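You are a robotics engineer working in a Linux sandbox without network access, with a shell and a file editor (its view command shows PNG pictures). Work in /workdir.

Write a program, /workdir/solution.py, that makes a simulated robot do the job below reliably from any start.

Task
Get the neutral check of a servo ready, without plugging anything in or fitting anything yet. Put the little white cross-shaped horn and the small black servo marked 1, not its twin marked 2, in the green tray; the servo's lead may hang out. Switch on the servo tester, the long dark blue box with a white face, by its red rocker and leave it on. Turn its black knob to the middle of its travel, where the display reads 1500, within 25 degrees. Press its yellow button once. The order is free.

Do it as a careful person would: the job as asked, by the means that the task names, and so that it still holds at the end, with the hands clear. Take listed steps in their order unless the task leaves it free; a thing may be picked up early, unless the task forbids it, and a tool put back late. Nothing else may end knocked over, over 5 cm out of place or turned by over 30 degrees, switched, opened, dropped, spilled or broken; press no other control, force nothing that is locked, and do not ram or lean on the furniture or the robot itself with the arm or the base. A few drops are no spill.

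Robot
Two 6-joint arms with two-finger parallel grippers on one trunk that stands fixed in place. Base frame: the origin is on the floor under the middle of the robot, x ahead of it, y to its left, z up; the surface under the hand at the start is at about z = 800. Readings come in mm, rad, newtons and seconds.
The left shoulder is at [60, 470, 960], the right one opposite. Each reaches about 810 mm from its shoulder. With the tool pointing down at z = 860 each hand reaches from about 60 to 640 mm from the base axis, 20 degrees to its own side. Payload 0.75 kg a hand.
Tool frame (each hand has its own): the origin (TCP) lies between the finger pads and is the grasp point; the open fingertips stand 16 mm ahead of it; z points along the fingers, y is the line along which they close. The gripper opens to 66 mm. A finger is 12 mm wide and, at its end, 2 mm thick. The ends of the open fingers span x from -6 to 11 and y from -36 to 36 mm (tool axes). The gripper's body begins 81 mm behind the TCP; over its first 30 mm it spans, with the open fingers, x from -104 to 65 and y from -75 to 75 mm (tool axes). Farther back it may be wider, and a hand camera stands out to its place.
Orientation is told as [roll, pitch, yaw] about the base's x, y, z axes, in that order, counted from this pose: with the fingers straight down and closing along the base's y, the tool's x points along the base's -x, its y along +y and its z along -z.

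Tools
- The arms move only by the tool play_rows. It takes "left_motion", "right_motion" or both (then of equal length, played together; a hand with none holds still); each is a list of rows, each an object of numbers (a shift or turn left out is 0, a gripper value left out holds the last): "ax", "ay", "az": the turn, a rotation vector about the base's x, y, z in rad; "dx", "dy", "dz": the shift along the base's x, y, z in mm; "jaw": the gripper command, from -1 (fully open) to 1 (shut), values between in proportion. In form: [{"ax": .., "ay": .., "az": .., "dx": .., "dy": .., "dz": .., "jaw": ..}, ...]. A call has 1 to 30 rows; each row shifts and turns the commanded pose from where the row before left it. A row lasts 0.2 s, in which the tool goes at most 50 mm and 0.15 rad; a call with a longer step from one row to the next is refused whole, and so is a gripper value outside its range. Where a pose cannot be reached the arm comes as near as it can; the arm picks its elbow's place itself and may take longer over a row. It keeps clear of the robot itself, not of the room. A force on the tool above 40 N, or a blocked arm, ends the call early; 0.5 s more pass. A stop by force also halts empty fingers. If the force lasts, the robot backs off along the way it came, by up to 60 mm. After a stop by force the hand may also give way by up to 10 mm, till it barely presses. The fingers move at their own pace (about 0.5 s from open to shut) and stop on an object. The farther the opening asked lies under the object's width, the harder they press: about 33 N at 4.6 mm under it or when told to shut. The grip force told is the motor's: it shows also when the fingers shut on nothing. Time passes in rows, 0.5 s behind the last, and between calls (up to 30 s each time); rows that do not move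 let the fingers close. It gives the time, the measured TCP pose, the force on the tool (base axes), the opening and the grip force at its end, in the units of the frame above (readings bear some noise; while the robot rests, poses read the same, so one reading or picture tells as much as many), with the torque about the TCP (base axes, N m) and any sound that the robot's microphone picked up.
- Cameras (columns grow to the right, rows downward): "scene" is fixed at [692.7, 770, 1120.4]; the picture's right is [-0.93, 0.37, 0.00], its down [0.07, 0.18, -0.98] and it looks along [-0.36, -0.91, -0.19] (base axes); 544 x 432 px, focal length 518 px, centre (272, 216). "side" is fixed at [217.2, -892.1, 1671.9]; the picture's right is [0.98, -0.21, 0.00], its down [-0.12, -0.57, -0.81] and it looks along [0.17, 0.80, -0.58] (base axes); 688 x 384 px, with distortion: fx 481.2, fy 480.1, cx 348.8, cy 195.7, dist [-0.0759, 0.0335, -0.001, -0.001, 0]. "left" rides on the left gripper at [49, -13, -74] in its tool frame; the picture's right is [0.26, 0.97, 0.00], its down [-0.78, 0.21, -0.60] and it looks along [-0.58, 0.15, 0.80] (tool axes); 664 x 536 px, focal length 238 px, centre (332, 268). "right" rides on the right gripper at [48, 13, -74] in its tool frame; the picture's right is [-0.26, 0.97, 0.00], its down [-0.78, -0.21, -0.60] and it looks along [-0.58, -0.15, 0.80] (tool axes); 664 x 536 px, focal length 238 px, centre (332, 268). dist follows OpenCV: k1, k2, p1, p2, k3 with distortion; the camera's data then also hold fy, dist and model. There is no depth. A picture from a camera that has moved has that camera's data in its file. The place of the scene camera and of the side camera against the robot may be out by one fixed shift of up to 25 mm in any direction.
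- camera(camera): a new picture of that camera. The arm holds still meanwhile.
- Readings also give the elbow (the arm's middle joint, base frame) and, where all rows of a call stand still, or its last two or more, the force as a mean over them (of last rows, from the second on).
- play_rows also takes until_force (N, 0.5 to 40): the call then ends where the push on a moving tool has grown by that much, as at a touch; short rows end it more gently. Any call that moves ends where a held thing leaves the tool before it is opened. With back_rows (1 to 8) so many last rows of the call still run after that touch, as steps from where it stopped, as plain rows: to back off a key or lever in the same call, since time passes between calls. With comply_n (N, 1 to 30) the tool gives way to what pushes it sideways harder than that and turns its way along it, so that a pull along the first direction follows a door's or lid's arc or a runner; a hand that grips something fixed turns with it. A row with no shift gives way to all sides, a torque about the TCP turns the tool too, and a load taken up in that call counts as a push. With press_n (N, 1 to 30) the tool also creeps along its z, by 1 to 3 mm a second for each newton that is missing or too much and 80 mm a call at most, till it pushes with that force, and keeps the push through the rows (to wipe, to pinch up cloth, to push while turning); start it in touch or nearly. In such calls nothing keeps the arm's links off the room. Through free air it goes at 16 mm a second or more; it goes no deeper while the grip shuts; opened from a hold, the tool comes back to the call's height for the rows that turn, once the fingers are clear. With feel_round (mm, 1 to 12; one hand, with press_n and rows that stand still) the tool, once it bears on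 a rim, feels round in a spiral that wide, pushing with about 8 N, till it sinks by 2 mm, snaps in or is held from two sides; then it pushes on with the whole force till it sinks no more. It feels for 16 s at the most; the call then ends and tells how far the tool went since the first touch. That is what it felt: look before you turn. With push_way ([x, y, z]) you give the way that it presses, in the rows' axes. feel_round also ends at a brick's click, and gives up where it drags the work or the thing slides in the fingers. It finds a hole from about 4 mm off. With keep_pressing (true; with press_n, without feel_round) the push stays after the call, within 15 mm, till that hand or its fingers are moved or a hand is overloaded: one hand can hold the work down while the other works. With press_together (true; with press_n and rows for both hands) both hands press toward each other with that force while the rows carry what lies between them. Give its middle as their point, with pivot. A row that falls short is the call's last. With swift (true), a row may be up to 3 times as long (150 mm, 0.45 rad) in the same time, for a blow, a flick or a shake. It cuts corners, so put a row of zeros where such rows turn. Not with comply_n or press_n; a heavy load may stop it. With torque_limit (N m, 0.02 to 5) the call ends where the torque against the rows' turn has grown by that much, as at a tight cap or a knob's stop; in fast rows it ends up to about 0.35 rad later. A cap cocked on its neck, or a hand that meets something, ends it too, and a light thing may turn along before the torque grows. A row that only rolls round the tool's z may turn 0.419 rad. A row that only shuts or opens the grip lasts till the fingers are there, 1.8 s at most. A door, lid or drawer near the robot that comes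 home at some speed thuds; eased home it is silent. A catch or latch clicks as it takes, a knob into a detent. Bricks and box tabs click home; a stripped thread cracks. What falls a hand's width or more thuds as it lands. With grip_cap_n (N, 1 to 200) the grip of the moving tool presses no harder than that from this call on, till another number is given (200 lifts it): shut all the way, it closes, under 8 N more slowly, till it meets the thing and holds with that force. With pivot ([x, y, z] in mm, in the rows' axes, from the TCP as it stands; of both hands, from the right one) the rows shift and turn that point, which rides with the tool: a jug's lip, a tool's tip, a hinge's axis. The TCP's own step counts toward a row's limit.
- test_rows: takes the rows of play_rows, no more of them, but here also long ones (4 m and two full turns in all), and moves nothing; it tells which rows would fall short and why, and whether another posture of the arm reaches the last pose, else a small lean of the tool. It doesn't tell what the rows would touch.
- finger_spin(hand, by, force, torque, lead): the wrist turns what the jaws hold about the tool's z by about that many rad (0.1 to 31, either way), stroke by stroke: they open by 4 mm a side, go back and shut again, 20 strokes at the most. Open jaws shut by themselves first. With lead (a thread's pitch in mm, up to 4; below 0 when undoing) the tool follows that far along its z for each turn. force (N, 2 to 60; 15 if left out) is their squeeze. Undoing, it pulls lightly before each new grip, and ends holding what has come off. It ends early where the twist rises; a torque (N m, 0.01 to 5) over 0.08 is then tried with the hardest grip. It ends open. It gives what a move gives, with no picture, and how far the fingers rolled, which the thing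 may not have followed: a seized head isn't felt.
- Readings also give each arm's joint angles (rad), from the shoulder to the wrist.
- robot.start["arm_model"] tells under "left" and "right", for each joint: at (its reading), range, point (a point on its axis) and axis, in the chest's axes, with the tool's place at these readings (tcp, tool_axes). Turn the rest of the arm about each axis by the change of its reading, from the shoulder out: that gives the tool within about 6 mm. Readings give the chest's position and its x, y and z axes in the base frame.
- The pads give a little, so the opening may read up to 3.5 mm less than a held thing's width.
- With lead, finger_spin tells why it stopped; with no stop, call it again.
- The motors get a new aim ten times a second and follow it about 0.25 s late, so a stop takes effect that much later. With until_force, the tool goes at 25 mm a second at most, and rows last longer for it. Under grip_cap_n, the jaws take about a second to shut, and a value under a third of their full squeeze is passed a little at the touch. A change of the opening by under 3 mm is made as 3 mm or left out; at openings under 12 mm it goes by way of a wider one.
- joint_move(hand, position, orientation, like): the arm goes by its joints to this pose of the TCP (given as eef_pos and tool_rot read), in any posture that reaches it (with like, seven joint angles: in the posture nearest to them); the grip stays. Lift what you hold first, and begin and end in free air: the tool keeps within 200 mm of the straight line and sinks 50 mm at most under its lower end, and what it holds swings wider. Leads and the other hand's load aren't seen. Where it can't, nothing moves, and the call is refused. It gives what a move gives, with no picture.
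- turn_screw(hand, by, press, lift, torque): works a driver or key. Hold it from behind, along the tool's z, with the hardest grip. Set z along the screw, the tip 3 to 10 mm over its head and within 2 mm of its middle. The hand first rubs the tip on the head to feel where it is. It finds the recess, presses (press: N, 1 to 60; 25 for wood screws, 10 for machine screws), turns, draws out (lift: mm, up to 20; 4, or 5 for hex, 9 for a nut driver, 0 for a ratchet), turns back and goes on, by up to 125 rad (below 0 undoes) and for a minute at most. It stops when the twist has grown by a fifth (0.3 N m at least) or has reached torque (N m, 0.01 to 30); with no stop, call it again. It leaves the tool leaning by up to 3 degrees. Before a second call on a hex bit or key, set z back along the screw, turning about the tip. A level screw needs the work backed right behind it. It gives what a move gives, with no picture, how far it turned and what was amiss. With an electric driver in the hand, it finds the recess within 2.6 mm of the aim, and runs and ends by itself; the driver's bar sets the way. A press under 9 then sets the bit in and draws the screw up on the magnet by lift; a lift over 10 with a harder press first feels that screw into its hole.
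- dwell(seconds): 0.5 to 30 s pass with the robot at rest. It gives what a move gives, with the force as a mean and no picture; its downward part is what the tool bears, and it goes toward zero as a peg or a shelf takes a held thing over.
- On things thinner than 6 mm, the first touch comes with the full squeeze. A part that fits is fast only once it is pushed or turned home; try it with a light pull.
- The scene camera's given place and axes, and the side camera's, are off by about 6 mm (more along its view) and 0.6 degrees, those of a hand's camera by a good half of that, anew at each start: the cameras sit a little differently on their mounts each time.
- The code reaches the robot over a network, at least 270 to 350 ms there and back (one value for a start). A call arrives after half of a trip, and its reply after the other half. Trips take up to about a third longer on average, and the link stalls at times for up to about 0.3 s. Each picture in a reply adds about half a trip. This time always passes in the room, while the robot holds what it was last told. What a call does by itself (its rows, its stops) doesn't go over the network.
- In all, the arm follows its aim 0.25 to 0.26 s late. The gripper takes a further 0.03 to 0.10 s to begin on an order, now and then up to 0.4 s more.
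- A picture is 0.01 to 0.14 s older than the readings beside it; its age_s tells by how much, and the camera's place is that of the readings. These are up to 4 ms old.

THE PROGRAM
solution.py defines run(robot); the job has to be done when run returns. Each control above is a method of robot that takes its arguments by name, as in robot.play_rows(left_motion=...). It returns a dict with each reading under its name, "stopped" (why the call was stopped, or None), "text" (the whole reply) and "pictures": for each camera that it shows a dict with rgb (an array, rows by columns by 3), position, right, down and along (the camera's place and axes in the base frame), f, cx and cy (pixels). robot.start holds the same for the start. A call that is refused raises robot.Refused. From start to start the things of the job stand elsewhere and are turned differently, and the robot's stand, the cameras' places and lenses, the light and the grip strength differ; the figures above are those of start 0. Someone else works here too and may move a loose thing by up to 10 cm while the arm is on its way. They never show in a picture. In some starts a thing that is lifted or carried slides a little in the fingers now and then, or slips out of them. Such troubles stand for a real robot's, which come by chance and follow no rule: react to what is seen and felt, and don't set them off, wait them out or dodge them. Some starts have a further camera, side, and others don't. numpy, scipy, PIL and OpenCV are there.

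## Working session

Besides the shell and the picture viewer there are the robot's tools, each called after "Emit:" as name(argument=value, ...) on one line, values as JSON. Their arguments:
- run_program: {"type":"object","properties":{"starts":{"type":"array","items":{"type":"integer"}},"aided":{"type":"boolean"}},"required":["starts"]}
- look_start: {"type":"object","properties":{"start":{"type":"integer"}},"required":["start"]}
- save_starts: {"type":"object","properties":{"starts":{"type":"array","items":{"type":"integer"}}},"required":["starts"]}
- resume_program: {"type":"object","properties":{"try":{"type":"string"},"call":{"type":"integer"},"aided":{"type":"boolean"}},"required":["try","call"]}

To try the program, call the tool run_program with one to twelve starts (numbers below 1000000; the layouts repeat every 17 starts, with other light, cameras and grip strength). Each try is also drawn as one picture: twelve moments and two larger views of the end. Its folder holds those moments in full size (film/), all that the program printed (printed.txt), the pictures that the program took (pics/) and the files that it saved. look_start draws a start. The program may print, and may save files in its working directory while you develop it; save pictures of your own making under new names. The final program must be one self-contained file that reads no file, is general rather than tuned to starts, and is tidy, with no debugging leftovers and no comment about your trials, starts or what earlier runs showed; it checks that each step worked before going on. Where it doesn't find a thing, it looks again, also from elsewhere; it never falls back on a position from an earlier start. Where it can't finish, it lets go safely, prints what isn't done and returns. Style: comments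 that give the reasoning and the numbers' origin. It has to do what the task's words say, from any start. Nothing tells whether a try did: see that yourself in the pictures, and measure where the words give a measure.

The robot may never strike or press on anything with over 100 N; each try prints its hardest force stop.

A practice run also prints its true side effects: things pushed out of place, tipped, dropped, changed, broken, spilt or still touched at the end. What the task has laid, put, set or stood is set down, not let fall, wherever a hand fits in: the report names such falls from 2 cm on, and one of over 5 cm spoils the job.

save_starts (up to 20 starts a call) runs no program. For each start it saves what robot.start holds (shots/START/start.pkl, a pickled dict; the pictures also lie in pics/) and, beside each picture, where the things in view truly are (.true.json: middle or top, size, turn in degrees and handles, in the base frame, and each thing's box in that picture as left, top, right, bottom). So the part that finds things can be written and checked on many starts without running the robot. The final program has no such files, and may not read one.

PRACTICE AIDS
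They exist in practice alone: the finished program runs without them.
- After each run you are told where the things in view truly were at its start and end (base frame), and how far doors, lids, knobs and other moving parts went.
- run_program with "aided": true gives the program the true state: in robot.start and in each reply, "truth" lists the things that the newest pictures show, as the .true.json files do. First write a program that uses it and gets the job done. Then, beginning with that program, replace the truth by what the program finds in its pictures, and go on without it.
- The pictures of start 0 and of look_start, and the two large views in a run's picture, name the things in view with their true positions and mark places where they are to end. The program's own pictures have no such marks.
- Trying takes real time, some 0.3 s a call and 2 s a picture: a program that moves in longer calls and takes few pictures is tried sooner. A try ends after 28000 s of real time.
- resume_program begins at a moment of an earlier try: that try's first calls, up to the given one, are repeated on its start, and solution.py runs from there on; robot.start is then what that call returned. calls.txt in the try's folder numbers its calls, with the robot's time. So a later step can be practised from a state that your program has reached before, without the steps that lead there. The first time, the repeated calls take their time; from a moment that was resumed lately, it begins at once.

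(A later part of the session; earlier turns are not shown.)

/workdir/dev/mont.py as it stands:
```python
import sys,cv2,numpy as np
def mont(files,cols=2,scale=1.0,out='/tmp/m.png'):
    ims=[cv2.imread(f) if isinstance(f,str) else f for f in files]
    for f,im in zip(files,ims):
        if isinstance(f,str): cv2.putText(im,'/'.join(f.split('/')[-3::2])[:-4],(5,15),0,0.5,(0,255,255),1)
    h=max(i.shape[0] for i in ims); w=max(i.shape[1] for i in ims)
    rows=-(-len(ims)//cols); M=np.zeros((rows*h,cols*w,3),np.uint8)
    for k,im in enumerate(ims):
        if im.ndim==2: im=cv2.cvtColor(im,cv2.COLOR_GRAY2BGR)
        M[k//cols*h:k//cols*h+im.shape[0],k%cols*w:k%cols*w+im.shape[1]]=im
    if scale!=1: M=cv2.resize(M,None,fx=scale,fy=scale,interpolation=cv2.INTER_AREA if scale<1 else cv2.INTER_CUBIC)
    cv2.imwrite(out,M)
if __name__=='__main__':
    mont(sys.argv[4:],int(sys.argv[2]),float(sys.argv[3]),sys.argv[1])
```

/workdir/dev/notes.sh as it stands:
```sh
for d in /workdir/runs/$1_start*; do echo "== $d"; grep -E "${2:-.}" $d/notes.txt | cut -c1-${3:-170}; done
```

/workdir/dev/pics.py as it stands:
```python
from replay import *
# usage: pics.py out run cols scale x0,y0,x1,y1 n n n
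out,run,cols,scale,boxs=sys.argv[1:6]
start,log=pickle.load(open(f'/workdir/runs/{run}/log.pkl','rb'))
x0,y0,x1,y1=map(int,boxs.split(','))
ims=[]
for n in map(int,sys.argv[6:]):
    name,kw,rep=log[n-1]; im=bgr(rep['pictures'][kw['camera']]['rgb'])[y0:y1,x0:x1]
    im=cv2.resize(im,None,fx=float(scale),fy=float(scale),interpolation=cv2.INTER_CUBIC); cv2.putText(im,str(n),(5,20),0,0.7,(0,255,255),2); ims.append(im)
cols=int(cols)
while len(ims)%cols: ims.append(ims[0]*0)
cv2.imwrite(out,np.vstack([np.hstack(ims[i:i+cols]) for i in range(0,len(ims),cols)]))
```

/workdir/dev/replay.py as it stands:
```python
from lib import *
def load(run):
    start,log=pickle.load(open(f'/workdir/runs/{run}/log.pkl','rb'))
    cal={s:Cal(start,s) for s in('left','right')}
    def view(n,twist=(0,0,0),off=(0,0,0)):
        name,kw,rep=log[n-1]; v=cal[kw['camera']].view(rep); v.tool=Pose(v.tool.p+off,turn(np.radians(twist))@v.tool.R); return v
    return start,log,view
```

Emit:
run_program(starts=[74,76,71,72,73,75])

```text
start 74: the program ran to its end; ended at 439 s after 238 calls; force stops 4, the hardest at 40 N; side effects: none; picture: runs/012_start74/film.png
truly, at the start (base frame, mm): cross servo horn middle [343.0, 199.0, 802.0], turned -109.0 degrees; passed parts tray top [372.0, -94.0, 803.0], turned -86.0 degrees; number one micro servo middle [637.0, -200.0, 806.0], turned -40.0 degrees; passed parts tray middle [372.0, -94.0, 811.0], turned -86.0 degrees; tester power switch middle [684.0, 189.0, 830.0], turned to -0.0 degrees (shut 0.0, open 24.0); pulse knob middle [687.0, 45.0, 833.0], turned to 67.5 degrees (shut 0.0, open 270.0); centre button middle [666.0, 155.0, 830.0], slid to -0.0 (shut 0.0, open 2.0); brass standoff middle [497.0, 83.0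, 802.0], turned -50.0 degrees; servo holder middle [535.0, 160.0, 808.0], turned -90.0 degrees; power bank middle [511.0, -163.0, 807.0], turned -85.0 degrees; battery pack middle [535.0, 300.0, 829.0], turned -80.0 degrees; small nylon gear middle [350.0, 400.0, 804.0], turned -90.0 degrees; battery pack middle [508.0, 358.0, 807.0], turned -104.0 degrees; cable tie middle [516.0, -285.0, 802.0], turned 91.0 degrees; motor wire middle [571.0, -161.0, 803.0]; motor wire middle [577.0, -159.0, 804.0]
truly, at the end (base frame, mm): cross servo horn middle [352.0, -54.0, 806.0], turned -63.0 degrees; passed parts tray top [373.0, -95.0, 803.0], turned -86.0 degrees; number one micro servo middle [384.0, -56.0, 812.0], turned -48.0 degrees; passed parts tray middle [373.0, -95.0, 811.0], turned -86.0 degrees; tester power switch middle [684.0, 189.0, 830.0], turned to 24.0 degrees (shut 0.0, open 24.0); pulse knob middle [687.0, 45.0, 833.0], turned to 134.8 degrees (shut 0.0, open 270.0); centre button middle [666.0, 155.0, 830.0], slid to -0.0 (shut 0.0, open 2.0); small nylon gear middle [350.0, 400.0, 804.0], turned -90.0 degrees; battery pack middle [508.0, 358.0, 807.0], turned -104.0 degrees; splitter board middle [515.0, -425.0, 804.0], turned -102.0 degrees; cable tie middle [516.0, -285.0, 802.0], turned 91.0 degrees; battery pack middle [535.0, 300.0, 829.0], turned -80.0 degrees; servo lead middle [367.0, -103.0, 816.0]; servo lead middle [567.0, -263.0, 803.0]; splitter board middle [590.0, -500.0, 804.0], turned -82.0 degrees; power bank middle [511.0, -163.0, 807.0], turned -85.0 degrees
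truly, parts that move: tester power switch turns from 0 (shut) to 24 (open) degrees: -0 at the start, -0 to 24 on the way, 24 at the end; pulse knob turns from 0 (shut) to 270 (open) degrees: 67.5 at the start, 67.5 to 134.8 on the way, 134.8 at the end; centre button slides from 0 (shut) to 2 (open) mm: -0 at the start, -0 to 2 on the way, -0 at the end; sweep button slides from 0 (shut) to 2 (open) mm: -0 at the start, -0 to -0 on the way, -0 at the end; store button slides from 0 (shut) to 2 (open) mm: -0 at the start, -0 to -0 on the way, -0 at the end; big controller power switch slides from 0 (shut) to 3 (open) mm: 0 at the start, 0 to 0 on the way, 0 at the end; number two servo shaft turns from -90 (shut) to 90 (open) degrees: 20 at the start, 20 to 20 on the way, 20 at the end
The neutral check is ready.

start 76: the program ran to its end; ended at 359 s after 194 calls; force stops 0; side effects: none; picture: runs/012_start76/film.png
truly, at the start (base frame, mm): cross servo horn middle [353.0, 356.0, 802.0], turned -31.0 degrees; passed parts tray top [393.0, 120.0, 803.0], turned -21.0 degrees; number one micro servo middle [637.0, -100.0, 806.0], turned -40.0 degrees; passed parts tray middle [393.0, 120.0, 811.0], turned -21.0 degrees; tester power switch middle [684.0, 289.0, 830.0], turned to -0.0 degrees (shut 0.0, open 24.0); pulse knob middle [687.0, 145.0, 833.0], turned to 67.5 degrees (shut 0.0, open 270.0); centre button middle [666.0, 255.0, 830.0], slid to -0.0 (shut 0.0, open 2.0); battery pack middle [535.0, 400.0, 829.0], turned -80.0 degrees; servo holder middle [535.0, 260.0, 808.0], turned -90.0 degrees; battery pack middle [508.0, 458.0, 807.0], turned -104.0 degrees; brass standoff middle [497.0, 183.0, 802.0], turned -50.0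 degrees; small nylon gear middle [350.0, 500.0, 804.0], turned -90.0 degrees; store button middle [634.0, 457.0, 828.0], slid to -0.0 (shut 0.0, open 2.0); power bank middle [511.0, -63.0, 807.0], turned -85.0 degrees; battery pack middle [544.0, 539.0, 807.0], turned -81.0 degrees; charge button middle [634.0, 489.0, 828.0], slid to -0.0 (shut 0.0, open 2.0)
truly, at the end (base frame, mm): cross servo horn middle [359.0, 154.0, 806.0], turned -51.0 degrees; passed parts tray top [393.0, 119.0, 803.0], turned -22.0 degrees; number one micro servo middle [431.0, 110.0, 810.0], turned -35.0 degrees; passed parts tray middle [393.0, 119.0, 811.0], turned -22.0 degrees; tester power switch middle [684.0, 289.0, 830.0], turned to 24.0 degrees (shut 0.0, open 24.0); pulse knob middle [687.0, 145.0, 833.0], turned to 135.2 degrees (shut 0.0, open 270.0); centre button middle [666.0, 255.0, 830.0], slid to -0.0 (shut 0.0, open 2.0); small nylon gear middle [350.0, 500.0, 804.0], turned -90.0 degrees; battery pack middle [508.0, 458.0, 807.0], turned -104.0 degrees; battery pack middle [535.0, 400.0, 829.0], turned -80.0 degrees; splitter board middle [515.0, -325.0, 804.0], turned -102.0 degrees; servo holder middle [535.0, 260.0, 808.0], turned -90.0 degrees; battery pack middle [544.0, 539.0, 807.0], turned -81.0 degrees; splitter board middle [590.0, -400.0, 804.0], turned -82.0 degrees; cable tie middle [516.0, -185.0, 802.0], turned 91.0 degrees; brass standoff middle [497.0, 183.0, 802.0], turned -50.0 degrees
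truly, parts that move: tester power switch turns from 0 (shut) to 24 (open) degrees: -0 at the start, -0 to 24 on the way, 24 at the end; pulse knob turns from 0 (shut) to 270 (open) degrees: 67.5 at the start, 67.5 to 135.2 on the way, 135.2 at the end; centre button slides from 0 (shut) to 2 (open) mm: -0 at the start, -0 to 2 on the way, -0 at the end; store button slides from 0 (shut) to 2 (open) mm: -0 at the start, -0 to -0 on the way, -0 at the end; charge button slides from 0 (shut) to 2 (open) mm: -0 at the start, -0 to -0 on the way, -0 at the end; sweep button slides from 0 (shut) to 2 (open) mm: -0 at the start, -0 to -0 on the way, -0 at the end; big controller power switch slides from 0 (shut) to 3 (open) mm: 0 at the start, 0 to 0 on the way, 0 at the end; parts scale tare button slides from 0 (shut) to 2 (open) mm: -0 at the start, -0 to -0 on the way, -0 at the end
The neutral check is ready.

start 71: the program ran to its end; ended at 351 s after 192 calls; force stops 0; side effects: none; picture: runs/012_start71/film.png
truly, at the start (base frame, mm): cross servo horn middle [373.0, 250.0, 802.0], turned 90.0 degrees; passed parts tray top [389.0, 119.0, 803.0], turned 117.0 degrees; number one micro servo middle [637.0, -150.0, 806.0], turned -40.0 degrees; passed parts tray middle [389.0, 119.0, 811.0], turned 117.0 degrees; tester power switch middle [684.0, 239.0, 830.0], turned to -0.0 degrees (shut 0.0, open 24.0); pulse knob middle [687.0, 95.0, 833.0], turned to 67.5 degrees (shut 0.0, open 270.0); centre button middle [666.0, 205.0, 830.0], slid to -0.0 (shut 0.0, open 2.0); power bank middle [511.0, -113.0, 807.0], turned -84.0 degrees; brass standoff middle [497.0, 133.0, 802.0], turned -50.0 degrees; small nylon gear middle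 [350.0, 450.0, 804.0], turned -90.0 degrees; motor wire middle [571.0, -111.0, 803.0]; big speed controller middle [585.0, -71.0, 805.0], turned -63.0 degrees; battery pack middle [535.0, 350.0, 829.0], turned -80.0 degrees; motor wire middle [577.0, -109.0, 804.0]; cable tie middle [516.0, -235.0, 802.0], turned 91.0 degrees; battery pack middle [508.0, 408.0, 807.0], turned -104.0 degrees
truly, at the end (base frame, mm): cross servo horn middle [352.0, 148.0, 806.0], turned 132.0 degrees; passed parts tray top [390.0, 118.0, 803.0], turned 117.0 degrees; number one micro servo middle [396.0, 134.0, 810.0], turned -33.0 degrees; passed parts tray middle [390.0, 118.0, 811.0], turned 117.0 degrees; tester power switch middle [684.0, 239.0, 830.0], turned to 24.0 degrees (shut 0.0, open 24.0); pulse knob middle [687.0, 95.0, 833.0], turned to 134.8 degrees (shut 0.0, open 270.0); centre button middle [666.0, 205.0, 830.0], slid to -0.0 (shut 0.0, open 2.0); small nylon gear middle [350.0, 450.0, 804.0], turned -90.0 degrees; splitter board middle [515.0, -375.0, 804.0], turned -102.0 degrees; battery pack middle [508.0, 408.0, 807.0], turned -104.0 degrees; battery pack middle [535.0, 350.0, 829.0], turned -80.0 degrees; cable tie middle [516.0, -235.0, 802.0], turned 91.0 degrees; battery pack middle [544.0, 490.0, 807.0], turned -81.0 degrees; splitter board middle [590.0, -450.0, 804.0], turned -82.0 degrees; number one servo plug middle [425.0, 125.0, 807.0], turned 74.0 degrees; servo holder middle [535.0, 210.0, 808.0], turned -90.0 degrees
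truly, parts that move: tester power switch turns from 0 (shut) to 24 (open) degrees: -0 at the start, -0 to 24 on the way, 24 at the end; pulse knob turns from 0 (shut) to 270 (open) degrees: 67.5 at the start, 67.5 to 134.8 on the way, 134.8 at the end; centre button slides from 0 (shut) to 2 (open) mm: -0 at the start, -0 to 2 on the way, -0 at the end; sweep button slides from 0 (shut) to 2 (open) mm: -0 at the start, -0 to -0 on the way, -0 at the end; store button slides from 0 (shut) to 2 (open) mm: -0 at the start, -0 to -0 on the way, -0 at the end; big controller power switch slides from 0 (shut) to 3 (open) mm: 0 at the start, 0 to 0 on the way, 0 at the end; charge button slides from 0 (shut) to 2 (open) mm: -0 at the start, -0 to -0 on the way, -0 at the end; number two servo shaft turns from -90 (shut) to 90 (open) degrees: 20 at the start, 20 to 20 on the way, 20 at the end
The neutral check is ready.

start 72: the program ran to its end; ended at 351 s after 196 calls; force stops 0; side effects: none; picture: runs/012_start72/film.png
truly, at the start (base frame, mm): cross servo horn middle [444.0, 189.0, 802.0], turned 120.0 degrees; passed parts tray top [330.0, 45.0, 803.0], turned 117.0 degrees; number one micro servo middle [637.0, -150.0, 806.0], turned -40.0 degrees; passed parts tray middle [330.0, 45.0, 811.0], turned 117.0 degrees; tester power switch middle [684.0, 239.0, 830.0], turned to -0.0 degrees (shut 0.0, open 24.0); pulse knob middle [687.0, 95.0, 833.0], turned to 67.5 degrees (shut 0.0, open 270.0); centre button middle [666.0, 205.0, 830.0], slid to -0.0 (shut 0.0, open 2.0); power bank middle [511.0, -113.0, 807.0], turned -84.0 degrees; brass standoff middle [497.0, 133.0, 802.0], turned -50.0 degrees; motor wire middle [571.0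, -111.0, 803.0]; big speed controller middle [585.0, -71.0, 805.0], turned -63.0 degrees; motor wire middle [577.0, -109.0, 804.0]; cable tie middle [516.0, -235.0, 802.0], turned 91.0 degrees; servo holder middle [535.0, 210.0, 808.0], turned -90.0 degrees; battery pack middle [535.0, 350.0, 829.0], turned -80.0 degrees; small nylon gear middle [350.0, 450.0, 804.0], turned -90.0 degrees
truly, at the end (base frame, mm): cross servo horn middle [293.0, 75.0, 806.0], turned 119.0 degrees; passed parts tray top [331.0, 44.0, 803.0], turned 117.0 degrees; number one micro servo middle [333.0, 75.0, 812.0], turned -31.0 degrees; passed parts tray middle [331.0, 44.0, 811.0], turned 117.0 degrees; tester power switch middle [684.0, 239.0, 830.0], turned to 24.0 degrees (shut 0.0, open 24.0); pulse knob middle [687.0, 95.0, 833.0], turned to 134.4 degrees (shut 0.0, open 270.0); centre button middle [666.0, 205.0, 830.0], slid to -0.0 (shut 0.0, open 2.0); small nylon gear middle [350.0, 450.0, 804.0], turned -90.0 degrees; battery pack middle [508.0, 408.0, 807.0], turned -104.0 degrees; splitter board middle [515.0, -375.0, 804.0], turned -102.0 degrees; battery pack middle [535.0, 350.0, 829.0], turned -80.0 degrees; parts scale tare button middle [504.0, 570.0, 819.0], slid to -0.0 (shut 0.0, open 2.0); battery pack middle [544.0, 490.0, 807.0], turned -81.0 degrees; cable tie middle [516.0, -235.0, 802.0], turned 91.0 degrees; splitter board middle [590.0, -450.0, 804.0], turned -82.0 degrees; servo holder middle [535.0, 210.0, 808.0], turned -90.0 degrees
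truly, parts that move: tester power switch turns from 0 (shut) to 24 (open) degrees: -0 at the start, -0 to 24 on the way, 24 at the end; pulse knob turns from 0 (shut) to 270 (open) degrees: 67.5 at the start, 67.5 to 134.4 on the way, 134.4 at the end; centre button slides from 0 (shut) to 2 (open) mm: -0 at the start, -0 to 2 on the way, -0 at the end; sweep button slides from 0 (shut) to 2 (open) mm: -0 at the start, -0 to -0 on the way, -0 at the end; store button slides from 0 (shut) to 2 (open) mm: -0 at the start, -0 to -0 on the way, -0 at the end; charge button slides from 0 (shut) to 2 (open) mm: -0 at the start, -0 to -0 on the way, -0 at the end; big controller power switch slides from 0 (shut) to 3 (open) mm: 0 at the start, 0 to 0 on the way, 0 at the end; parts scale tare button slides from 0 (shut) to 2 (open) mm: -0 at the start, -0 to -0 on the way, -0 at the end
The neutral check is ready.

start 73: the program ran to its end; ended at 366 s after 202 calls; force stops 0; side effects: none; picture: runs/012_start73/film.png
truly, at the start (base frame, mm): cross servo horn middle [343.0, 150.0, 802.0], turned 121.0 degrees; passed parts tray top [351.0, 6.0, 803.0], turned -122.0 degrees; number one micro servo middle [637.0, -150.0, 806.0], turned -40.0 degrees; passed parts tray middle [351.0, 6.0, 811.0], turned -122.0 degrees; tester power switch middle [684.0, 239.0, 830.0], turned to -0.0 degrees (shut 0.0, open 24.0); pulse knob middle [687.0, 95.0, 833.0], turned to 67.5 degrees (shut 0.0, open 270.0); centre button middle [666.0, 205.0, 830.0], slid to -0.0 (shut 0.0, open 2.0); battery pack middle [535.0, 350.0, 829.0], turned -80.0 degrees; servo holder middle [535.0, 210.0, 808.0], turned -90.0 degrees; battery pack middle [508.0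, 408.0, 807.0], turned -104.0 degrees; small nylon gear middle [350.0, 450.0, 804.0], turned -90.0 degrees; brass standoff middle [497.0, 133.0, 802.0], turned -50.0 degrees; power bank middle [511.0, -113.0, 807.0], turned -84.0 degrees; store button middle [634.0, 407.0, 828.0], slid to -0.0 (shut 0.0, open 2.0); battery pack middle [544.0, 490.0, 807.0], turned -81.0 degrees; charge button middle [634.0, 439.0, 828.0], slid to -0.0 (shut 0.0, open 2.0)
truly, at the end (base frame, mm): cross servo horn middle [364.0, 52.0, 806.0], turned 124.0 degrees; passed parts tray top [356.0, 3.0, 803.0], turned -122.0 degrees; number one micro servo middle [385.0, 23.0, 810.0], turned -38.0 degrees; passed parts tray middle [356.0, 3.0, 811.0], turned -122.0 degrees; tester power switch middle [684.0, 239.0, 830.0], turned to 24.0 degrees (shut 0.0, open 24.0); pulse knob middle [687.0, 95.0, 833.0], turned to 134.9 degrees (shut 0.0, open 270.0); centre button middle [666.0, 205.0, 830.0], slid to -0.0 (shut 0.0, open 2.0); small nylon gear middle [350.0, 450.0, 804.0], turned -90.0 degrees; battery pack middle [508.0, 408.0, 807.0], turned -104.0 degrees; splitter board middle [515.0, -375.0, 804.0], turned -102.0 degrees; battery pack middle [535.0, 350.0, 829.0], turned -80.0 degrees; battery pack middle [544.0, 490.0, 807.0], turned -81.0 degrees; cable tie middle [516.0, -235.0, 802.0], turned 91.0 degrees; splitter board middle [590.0, -450.0, 804.0], turned -82.0 degrees; servo holder middle [535.0, 210.0, 808.0], turned -90.0 degrees; store button middle [634.0, 407.0, 828.0], slid to -0.0 (shut 0.0, open 2.0)
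truly, parts that move: tester power switch turns from 0 (shut) to 24 (open) degrees: -0 at the start, -0 to 24 on the way, 24 at the end; pulse knob turns from 0 (shut) to 270 (open) degrees: 67.5 at the start, 67.5 to 134.9 on the way, 134.9 at the end; centre button slides from 0 (shut) to 2 (open) mm: -0 at the start, -0 to 2 on the way, -0 at the end; store button slides from 0 (shut) to 2 (open) mm: -0 at the start, -0 to -0 on the way, -0 at the end; charge button slides from 0 (shut) to 2 (open) mm: -0 at the start, -0 to -0 on the way, -0 at the end; sweep button slides from 0 (shut) to 2 (open) mm: -0 at the start, -0 to -0 on the way, -0 at the end; big controller power switch slides from 0 (shut) to 3 (open) mm: 0 at the start, 0 to 0 on the way, 0 at the end; number two servo shaft turns from -90 (shut) to 90 (open) degrees: 20 at the start, 20 to 20 on the way, 20 at the end
The neutral check is ready.

start 75: the program ran to its end; ended at 344 s after 197 calls; force stops 0; side effects: none; picture: runs/012_start75/film.png
truly, at the start (base frame, mm): cross servo horn middle [360.0, 106.0, 802.0], turned -131.0 degrees; passed parts tray top [329.0, -41.0, 803.0], turned -95.0 degrees; number one micro servo middle [637.0, -150.0, 806.0], turned -40.0 degrees; passed parts tray middle [329.0, -41.0, 811.0], turned -95.0 degrees; tester power switch middle [684.0, 239.0, 830.0], turned to -0.0 degrees (shut 0.0, open 24.0); pulse knob middle [687.0, 95.0, 833.0], turned to 67.5 degrees (shut 0.0, open 270.0); centre button middle [666.0, 205.0, 830.0], slid to -0.0 (shut 0.0, open 2.0); brass standoff middle [497.0, 133.0, 802.0], turned -50.0 degrees; servo holder middle [535.0, 210.0, 808.0], turned -90.0 degrees; battery pack middle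 [535.0, 350.0, 829.0], turned -80.0 degrees; small nylon gear middle [350.0, 450.0, 804.0], turned -90.0 degrees; power bank middle [511.0, -113.0, 807.0], turned -85.0 degrees; battery pack middle [508.0, 408.0, 807.0], turned -104.0 degrees; cable tie middle [516.0, -235.0, 802.0], turned 91.0 degrees; sweep button middle [666.0, 165.0, 830.0], slid to -0.0 (shut 0.0, open 2.0); motor wire middle [571.0, -111.0, 803.0]
truly, at the end (base frame, mm): cross servo horn middle [316.0, 4.0, 806.0], turned -63.0 degrees; passed parts tray top [330.0, -42.0, 803.0], turned -95.0 degrees; number one micro servo middle [349.0, -2.0, 810.0], turned -27.0 degrees; passed parts tray middle [330.0, -42.0, 811.0], turned -95.0 degrees; tester power switch middle [684.0, 239.0, 830.0], turned to 24.0 degrees (shut 0.0, open 24.0); pulse knob middle [687.0, 95.0, 833.0], turned to 133.7 degrees (shut 0.0, open 270.0); centre button middle [666.0, 205.0, 830.0], slid to -0.0 (shut 0.0, open 2.0); small nylon gear middle [350.0, 450.0, 804.0], turned -90.0 degrees; battery pack middle [508.0, 408.0, 807.0], turned -104.0 degrees; splitter board middle [515.0, -375.0, 804.0], turned -102.0 degrees; battery pack middle [535.0, 350.0, 829.0], turned -80.0 degrees; battery pack middle [544.0, 489.0, 807.0], turned -81.0 degrees; cable tie middle [516.0, -235.0, 802.0], turned 91.0 degrees; splitter board middle [590.0, -450.0, 804.0], turned -82.0 degrees; servo holder middle [535.0, 210.0, 808.0], turned -90.0 degrees; servo lead middle [567.0, -213.0, 803.0]
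truly, parts that move: tester power switch turns from 0 (shut) to 24 (open) degrees: -0 at the start, -0 to 24 on the way, 24 at the end; pulse knob turns from 0 (shut) to 270 (open) degrees: 67.5 at the start, 67.5 to 133.7 on the way, 133.7 at the end; centre button slides from 0 (shut) to 2 (open) mm: -0 at the start, -0 to 2 on the way, -0 at the end; sweep button slides from 0 (shut) to 2 (open) mm: -0 at the start, -0 to -0 on the way, -0 at the end; charge button slides from 0 (shut) to 2 (open) mm: -0 at the start, -0 to -0 on the way, -0 at the end; big controller power switch slides from 0 (shut) to 3 (open) mm: 0 at the start, 0 to 0 on the way, 0 at the end; number two servo shaft turns from -90 (shut) to 90 (open) degrees: 20 at the start, 20 to 20 on the way, 20 at the end
The neutral check is ready.
```

```bash
cd /workdir; sh dev/notes.sh 012 'STOPPED|SOUND|display|FAILED|rest|gap|there' 110 | awk '{printf "%s | ", $0} /^==/{print ""}' | sed 's/== /\n== /g; s/stopped in row/row/g; s/(left hand): the force on the tool passed its limit at 40 N[^|]*//g; s/SOUND [0-9]* heard: //g'
```

```text
== /workdir/runs/012_start71 | 
[13] display dark | [20] click | [24] display 1000 | [26] display 1000 | [47] display 1310 | [65] display 1500 | [67] display 1500 | [74] click | [78] display centred | [106] gap 15.8 | [112] there [ 1.  -0.3 -0.2] 67 67 | [118] rest 0.8 [45. 20.  3.] 15.8 [4.3, -5.2, -3.8] | [157] gap 31.6 | [166] there [-0.2  0.8 -4.2] 94 93 | [168] there [ 2.6  1.  -4.3] 103 82 | [174] rest 0.2 [ 13. -14.   3.] 31.6 [-2.0, -5.5, 1.7] | 
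== /workdir/runs/012_start72 | 
[13] display dark | [23] click | [27] display 1000 | [29] display 1000 | [49] display 1310 | [69] display 1500 | [71] display 1500 | [81] click | [85] display centred | [113] gap 15.9 | [119] there [-0.2  1.  -1. ] 66 66 | [125] rest 1.1 [45. 20.  3.] 15.9 [1.0, -3.9, -3.0] | [164] gap 31.5 | [173] there [-3.7  3.6  0.8] 90 89 | [175] there [0.1 0.3 0.7] 81 67 | [179] rest 6.7 [ 25. -14.   3.] 31.5 [4.0, 8.1, -1.9] | 
== /workdir/runs/012_start73 | 
[12] display dark | [22] click | [26] display 1000 | [28] display 1000 | [51] display 1300 | [72] display 1500 | [74] display 1500 | [83] click | [87] display centred | [115] gap 15.8 | [119] there [-1.1  1.8 -1.2] 97 86 | [125] rest 1.0 [45. 20.  3.] 15.8 [0.0, 1.5, -3.5] | [167] gap 22.3 | [175] there [13.1 -7.4 -3.7] 102 99 | [177] there [18.6 21.2 -5.4] 97 86 | [185] rest -1.0 [ 10. -14.   3.] 22.0 [-3.8, -4.4, -3.0] | 
== /workdir/runs/012_start74 | 
[11] display dark | [20] click | [25] display 1000 | [27] display 1000 | [37] STOPPED 37 row 8 | [47] display 1110 | [57] STOPPED 57 row 8 | [67] display 1250 | [78] STOPPED 78 row 8 | [88] display 1360 | [104] STOPPED 104 row 8 | [114] display 1500 | [116] display 1500 | [126] click | [130] display centred | [160] gap 15.7 | [167] there [0.1 1.9 0.4] 83 83 | [172] rest 2.9 [45. 20.  3.] 15.7 [-12.4, 20.5, 0.9] | [208] gap 31.5 | [216] there [-2.7 -0.4  0.7] 82 80 | [218] there [1.2 0.2 0.2] 74 71 | [222] rest 5.2 [ 39. -17.   3.] 31.5 [5.3, 7.4, 0.7] | 
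== /workdir/runs/012_start75 | 
[12] display dark | [24] click | [28] display 1000 | [30] display 1000 | [50] display 1300 | [70] display 1490 | [72] display 1490 | [80] click | [84] display centred | [113] gap 16.0 | [118] there [ 0.5 -0.8 -1.7] 75 75 | [124] rest 0.4 [45. 20.  3.] 16.0 [-1.6, 3.3, 0.9] | [163] gap 31.4 | [171] there [-0.6 -2.1 -1.4] 74 73 | [173] there [ 2.9  0.7 -1.7] 86 73 | [180] rest -0.7 [ 43. -18.   3.] 31.4 [3.2, 6.3, -3.3] | 
== /workdir/runs/012_start76 | 
[15] display dark | [24] click | [28] display 1000 | [30] display 1000 | [51] display 1280 | [69] display 1500 | [71] display 1500 | [80] click | [84] display centred | [113] gap 15.8 | [118] there [-2.7 -0.4 -3.6] 69 69 | [124] rest 0.8 [ 45. -20.   3.] 15.8 [-2.5, 3.4, -1.3] | [161] gap 31.4 | [169] there [-0.6  4.7  1.7] 85 84 | [171] there [-1.  -0.4  1.5] 82 70 | [176] rest 3.1 [-36.  -7.   3.] 31.4 [8.0, 13.3, 0.0] | 
```

View /workdir/runs/012_start73/film.png

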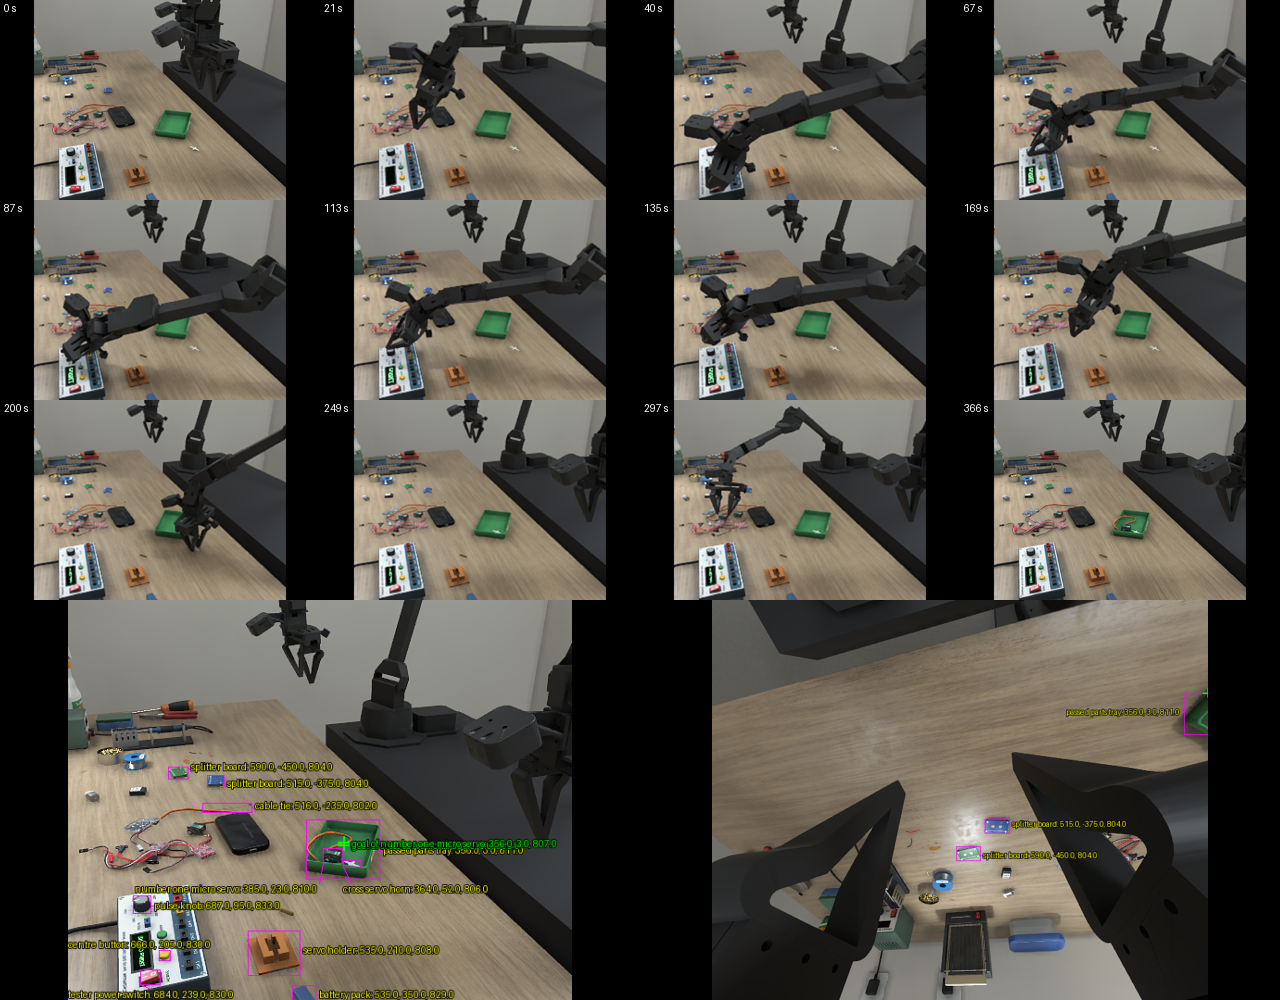

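```bash
cd /workdir/dev; grep -v display ../runs/012_start73/notes.txt | cut -c1-150; python3 calls.py 012_start73 160-188 | cut -c1-150; python3 pics.py /tmp/b.png 012_start73 3 0.9 100,0,600,400 $(python3 calls.py 012_start73 140-197 | grep camera | awk '{print $1}' | tr '\n' ' ')
```

```text
[22] SOUND 22 heard: click
[83] SOUND 83 heard: click
[94] tray left [354.8   7.5 800. ] 59 0.89 [-0.5 -1.7 -0.9] [-0.1  0.7  3. ]
[97] locate the horn [341.9 148.1 804. ] [343.  153.8 809.9]
[100] sight the horn 75 [343.  154.5 806.7]
[100]     [343.9 153.7 804. ] 122 twist [-0.2 -1.7 -0.8] [-0.1  0.7 -0.1] 1.0
[103] sight the horn 35 [343.1 154.1 805.4]
[103]     [343.2 153.8 804. ] 122 twist [-0.2 -1.5 -0.7] [-0.1  0.7 -0.6] 1.2
[106] sight the horn 15 [343.  154.  804.5]
[106]     [343.  153.9 804. ] 123 twist [-0.2 -1.4 -0.7] [-0.1  0.7 -0.8] 1.2
[113] at [ 0.1 -0.2 -0.8] [1.6, -3.2, -1.6]
[115] gap 15.8
[119] there [-1.1  1.8 -1.2] 97 86
[125] rest 1.0 [45. 20.  3.] 15.8 [0.0, 1.5, -3.5]
[133] tray left [354.9   7.5 800. ] 59 0.91 [-0.7 -1.8 -0.6] [-0.1  0.7  0.2]
[144] tray right [344.3   1.2 800. ] 52 0.92 [-4.8 -2.3 -1.5] [ 0.   0.  -0.4]
[148] locate servo 1 [ 573.7 -131.8  812. ] [ 632.3 -159.2  819.3]
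[152] sight servo 1 75 [ 634.2 -157.1  817.9]
[152]     [ 639.5 -155.4  812. ] -44 twist [-4.3 -3.5 -0.5] [ 0.   0.  -6.7] 4.6
[156] sight servo 1 35 [ 637.9 -159.7  815.4]
[156]     [ 640.  -160.2  812. ] -44 twist [-6.3 -4.4 -0.9] [ 0.   0.  -8.7] 7.2
[159] sight servo 1 15 [ 640.5 -160.7  812. ]
[159]     [ 640.7 -161.   812. ] -39 twist [-6.9 -4.9 -0.5] [ 0.   0.  -8.7] 7.7
[165] at [-0.9 -0.7 -0.9] [6.6, 2.3, 6.3]
[167] gap 22.3
[175] there [13.1 -7.4 -3.7] 102 99
[177] there [18.6 21.2 -5.4] 97 86
[185] rest -1.0 [ 10. -14.   3.] 22.0 [-3.8, -4.4, -3.0]
[194] tray right [360.6   0.1 800. ] 53 0.89 [-5.4 -5.7 -0.7] [ 0.   0.  -6.1]
[198] tray right [357.2   0.6 800. ] 54 0.88 [-5.3 -4.8 -0.4] [ 0.   0.  -4.8]
160 play_ r 5 sl 41 tot [ 2.1 -2.9 -3.8] tip [ 644.3 -155.1  827.6] dq [ -19   40  -58   56   63 -110] F [-24  -8   2] gap 43.1  
161 play_ r 4 sl 41 tot [ 1.5  2.2 24.2] tip [ 644.3 -154.9  829.5] dq [ 0  0 -5 -2  7  2] F [ 0 -2 -4] gap 43.1  
162 play_ r 3 sl 43 tot [-0.8 -0.8 -3. ] tip [ 642.7 -156.5  822.7] dq [  0   0  21   3 -21  -7] F [27 12 -4] gap 43.1  
163 play_ r 3 sl 43 tot [0.9 1.5 6.3] tip [ 643.2 -155.8  824.2] dq [ 0 -2 -2 -1  3  5] F [-2 -1 -8] gap 43.1  
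164 play_ r 3 sl 42 tot [-0.6  0.2 -3.9] tip [ 643.5 -153.8  829.1] dq [  0  -1 -12   8  11  -5] F [-7 -2 -5] gap 43.1  
165 play_ r 5 sl 45 tot [ -4.4  -3.  -40.5] tip [ 641.8 -155.6  814. ] dq [  0  10  31  14 -39 -21] F [7 2 6] gap 42.8  
166 camera right
167 play_ r 4 sl 45 tot [0. 0. 0.] tip [ 642.3 -156.3  813.3] dq [ 0  2  2  2 -1 -3] F [ 0 -1  7] gap 22.3  
168 play_ r 7 sl 42 tot [ 4.4 -0.6 61.3] tip [ 641.1 -156.8  839. ] dq [  0 -35 -25 -35  61  50] F [  0   0 -10] gap 22.3  
169 play_ r 7 sl 45 tot [-19.4 -10.1  66.5] tip [ 628.6 -163.2  913.3] dq [  -4 -145   20  -49  106   77] F [26 10 -3] gap 22.3  
170 play_ r 6 sl 38 tot [-15.7  -7.9  78.7] tip [ 614.6 -170.3  990.8] dq [  -3 -108  -65  -45  149   93] F [16  7 -2] gap 22.3  
171 play_ r 12 sl 83 tot [-85.3  60.   -8. ] tip [ 530.8 -113.7  989.2] dq [ 165 -204  353  -23 -191   57] F [22 12  2] gap 22.3  
172 play_ r 8 sl 118 tot [-85.3  57.8  -2.5] tip [442.7 -55.4 989.3] dq [ 205 -128  206  -71 -143  154] F [16 13  1] gap 22.3  
173 play_ r 8 sl 127 tot [-83.5  57.6  -0.7] tip [361.2   1.7 990.3] dq [ 212  -37   52 -129  -66  220] F [15 16  1] gap 22.3  
174 play_ r 7 sl 152 tot [  0.7   3.1 -90.7] tip [361.    4.5 919.9] dq [   6   79  131   83 -215 -100] F [1 2 6] gap 22.3  
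175 camera right
176 play_ r 7 sl 164 tot [ 15.2  -9.3 -68.6] tip [372.3  -1.8 853.5] dq [ -23  117   56  135 -146 -138] F [1 1 7] gap 22.0  
177 camera right
178 play_ r 5 sl 143 tot [ 22.   22.3 -16.6] tip [392.2  14.7 832.1] dq [ -10  105 -105    0   -6   -7] F [-10 -11   5] gap 22.0  
179 play_ r 4 sl 142 tot [ -2.3   2.5 -11.7] tip [392.9  16.2 821.8] dq [  1  24  -4  21 -22 -17] F [-6 -8  5] gap 22.0  
180 play_ r 3 sl 142 tot [-1.9 -3.5 -6.4] tip [393.2  16.5 817.8] dq [  2   9   0  10  -9 -12] F [-2 -2  5] gap 22.0  
181 play_ r 3 sl 143 tot [-0.3 -1.3 -2.9] tip [392.3  15.9 816.3] dq [ 0  0  4  2  0 -4] F [-2 -4  4] gap 22.0  
182 play_ r 3 sl 142 tot [3.1 2.7 1.8] tip [392.7  16.7 816.3] dq [ 0  3 -4  2 -2 -5] F [-9 -9  7] gap 22.0  
183 play_ r 3 sl 142 tot [-1.7 -2.2 -5. ] tip [394.   17.5 815.5] dq [ 0  2  0 10 -9 -7] F [-1 -2  6] gap 22.0  
184 play_ r 3 sl 142 tot [-1.  -0.4 -2.6] tip [394.3  17.6 815.4] dq [ 0  2  2  5 -5 -4] F [5 3 9] gap 22.0  
185 play_ r 5 sl 142 tot [ 5.5  5.3 21.6] tip [394.   17.5 815.6] dq [ 0 -2  0 -5  2  6] F [-4 -4 -3] gap 22.0  
186 camera right
187 play_ r 4 sl 142 tot [0. 0. 0.] tip [393.9  18.  816.2] dq [ 0  0 -2  0  2  0] F [-2 -3 -2] gap 32.9  
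188 play_ r 8 sl 133 tot [-1.   0.3 75. ] tip [393.7  18.5 875.7] dq [   2 -105  -45 -162  143  178] F [ 3  6 -8] gap 32.9  
```

View /tmp/b.png

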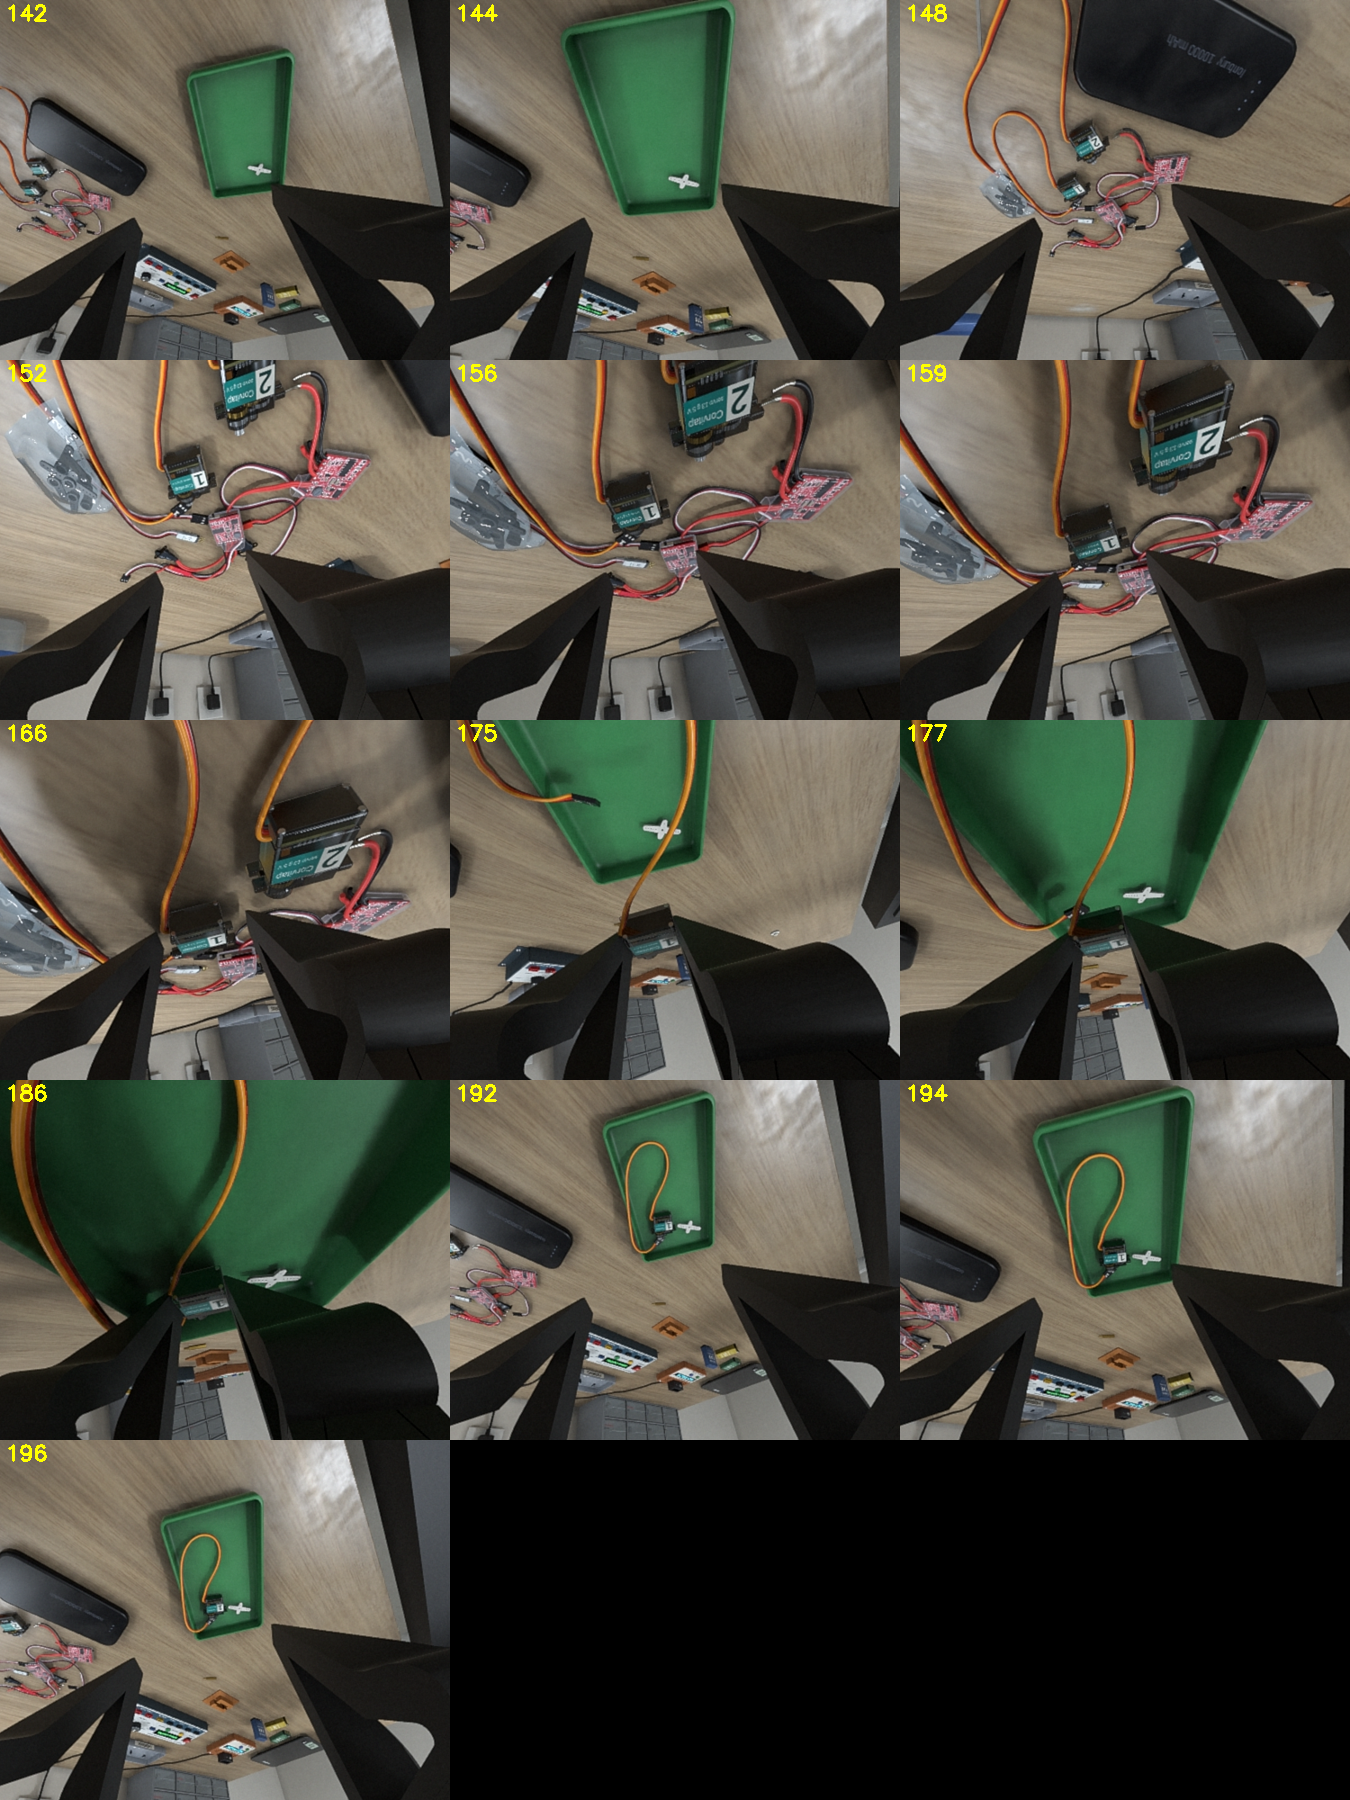

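```bash
cd /workdir/dev; python3 pics.py /tmp/a1.png 012_start72 4 0.8 120,0,560,360 173 175 180 $(python3 calls.py 012_start72 185-190 | grep camera | awk '{print $1}' | tail -1);  python3 pics.py /tmp/a2.png 012_start74 4 0.8 120,0,560,360 216 218 223 $(python3 calls.py 012_start74 228-232 | grep camera | awk '{print $1}' | tail -1); python3 pics.py /tmp/a3.png 012_start76 4 0.8 120,0,560,360 169 171 177 $(python3 calls.py 012_start76 182-187 | grep camera | awk '{print $1}' | tail -1); python3 mont.py /tmp/a.png 1 1 /tmp/a1.png /tmp/a2.png /tmp/a3.png; python3 calls.py 012_start72 176-182 | cut -c1-140
```

```text
176 play_ r 4 sl 103 tot [  1.3  -0.2 -20.5] tip [327.8  80.5 821.4] dq [  0  33  12   5 -45   0] F [1 5 5] gap 31.5  
177 play_ r 4 sl 103 tot [  0.1   0.1 -11.4] tip [328.2  82.1 813.9] dq [  0  16   2   0 -27  -2] F [-2 -3  7] gap 31.5  
178 play_ r 3 sl 103 tot [-0.  -0.2 -2.1] tip [328.3  82.2 813.8] dq [ 0  2  0  2  0 -5] F [-4 -8  8] gap 31.5  
179 play_ r 5 sl 103 tot [ 1.8  7.4 24.5] tip [329.   83.2 814.3] dq [ 0  0 -2  0 -5  7] F [ 4  8 -2] gap 31.5  
180 camera right
181 play_ r 4 sl 103 tot [0. 0. 0.] tip [328.2  83.  814.8] dq [ 0  0 -2  9  7 -5] F [-3 -5 -3] gap 42.5  
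182 play_ r 7 sl 95 tot [-0.5 -0.9 65.4] tip [327.1  83.4 867.2] dq [ -2 -82 -47  26 133 -32] F [-1  1 -8] gap 42.5  
```

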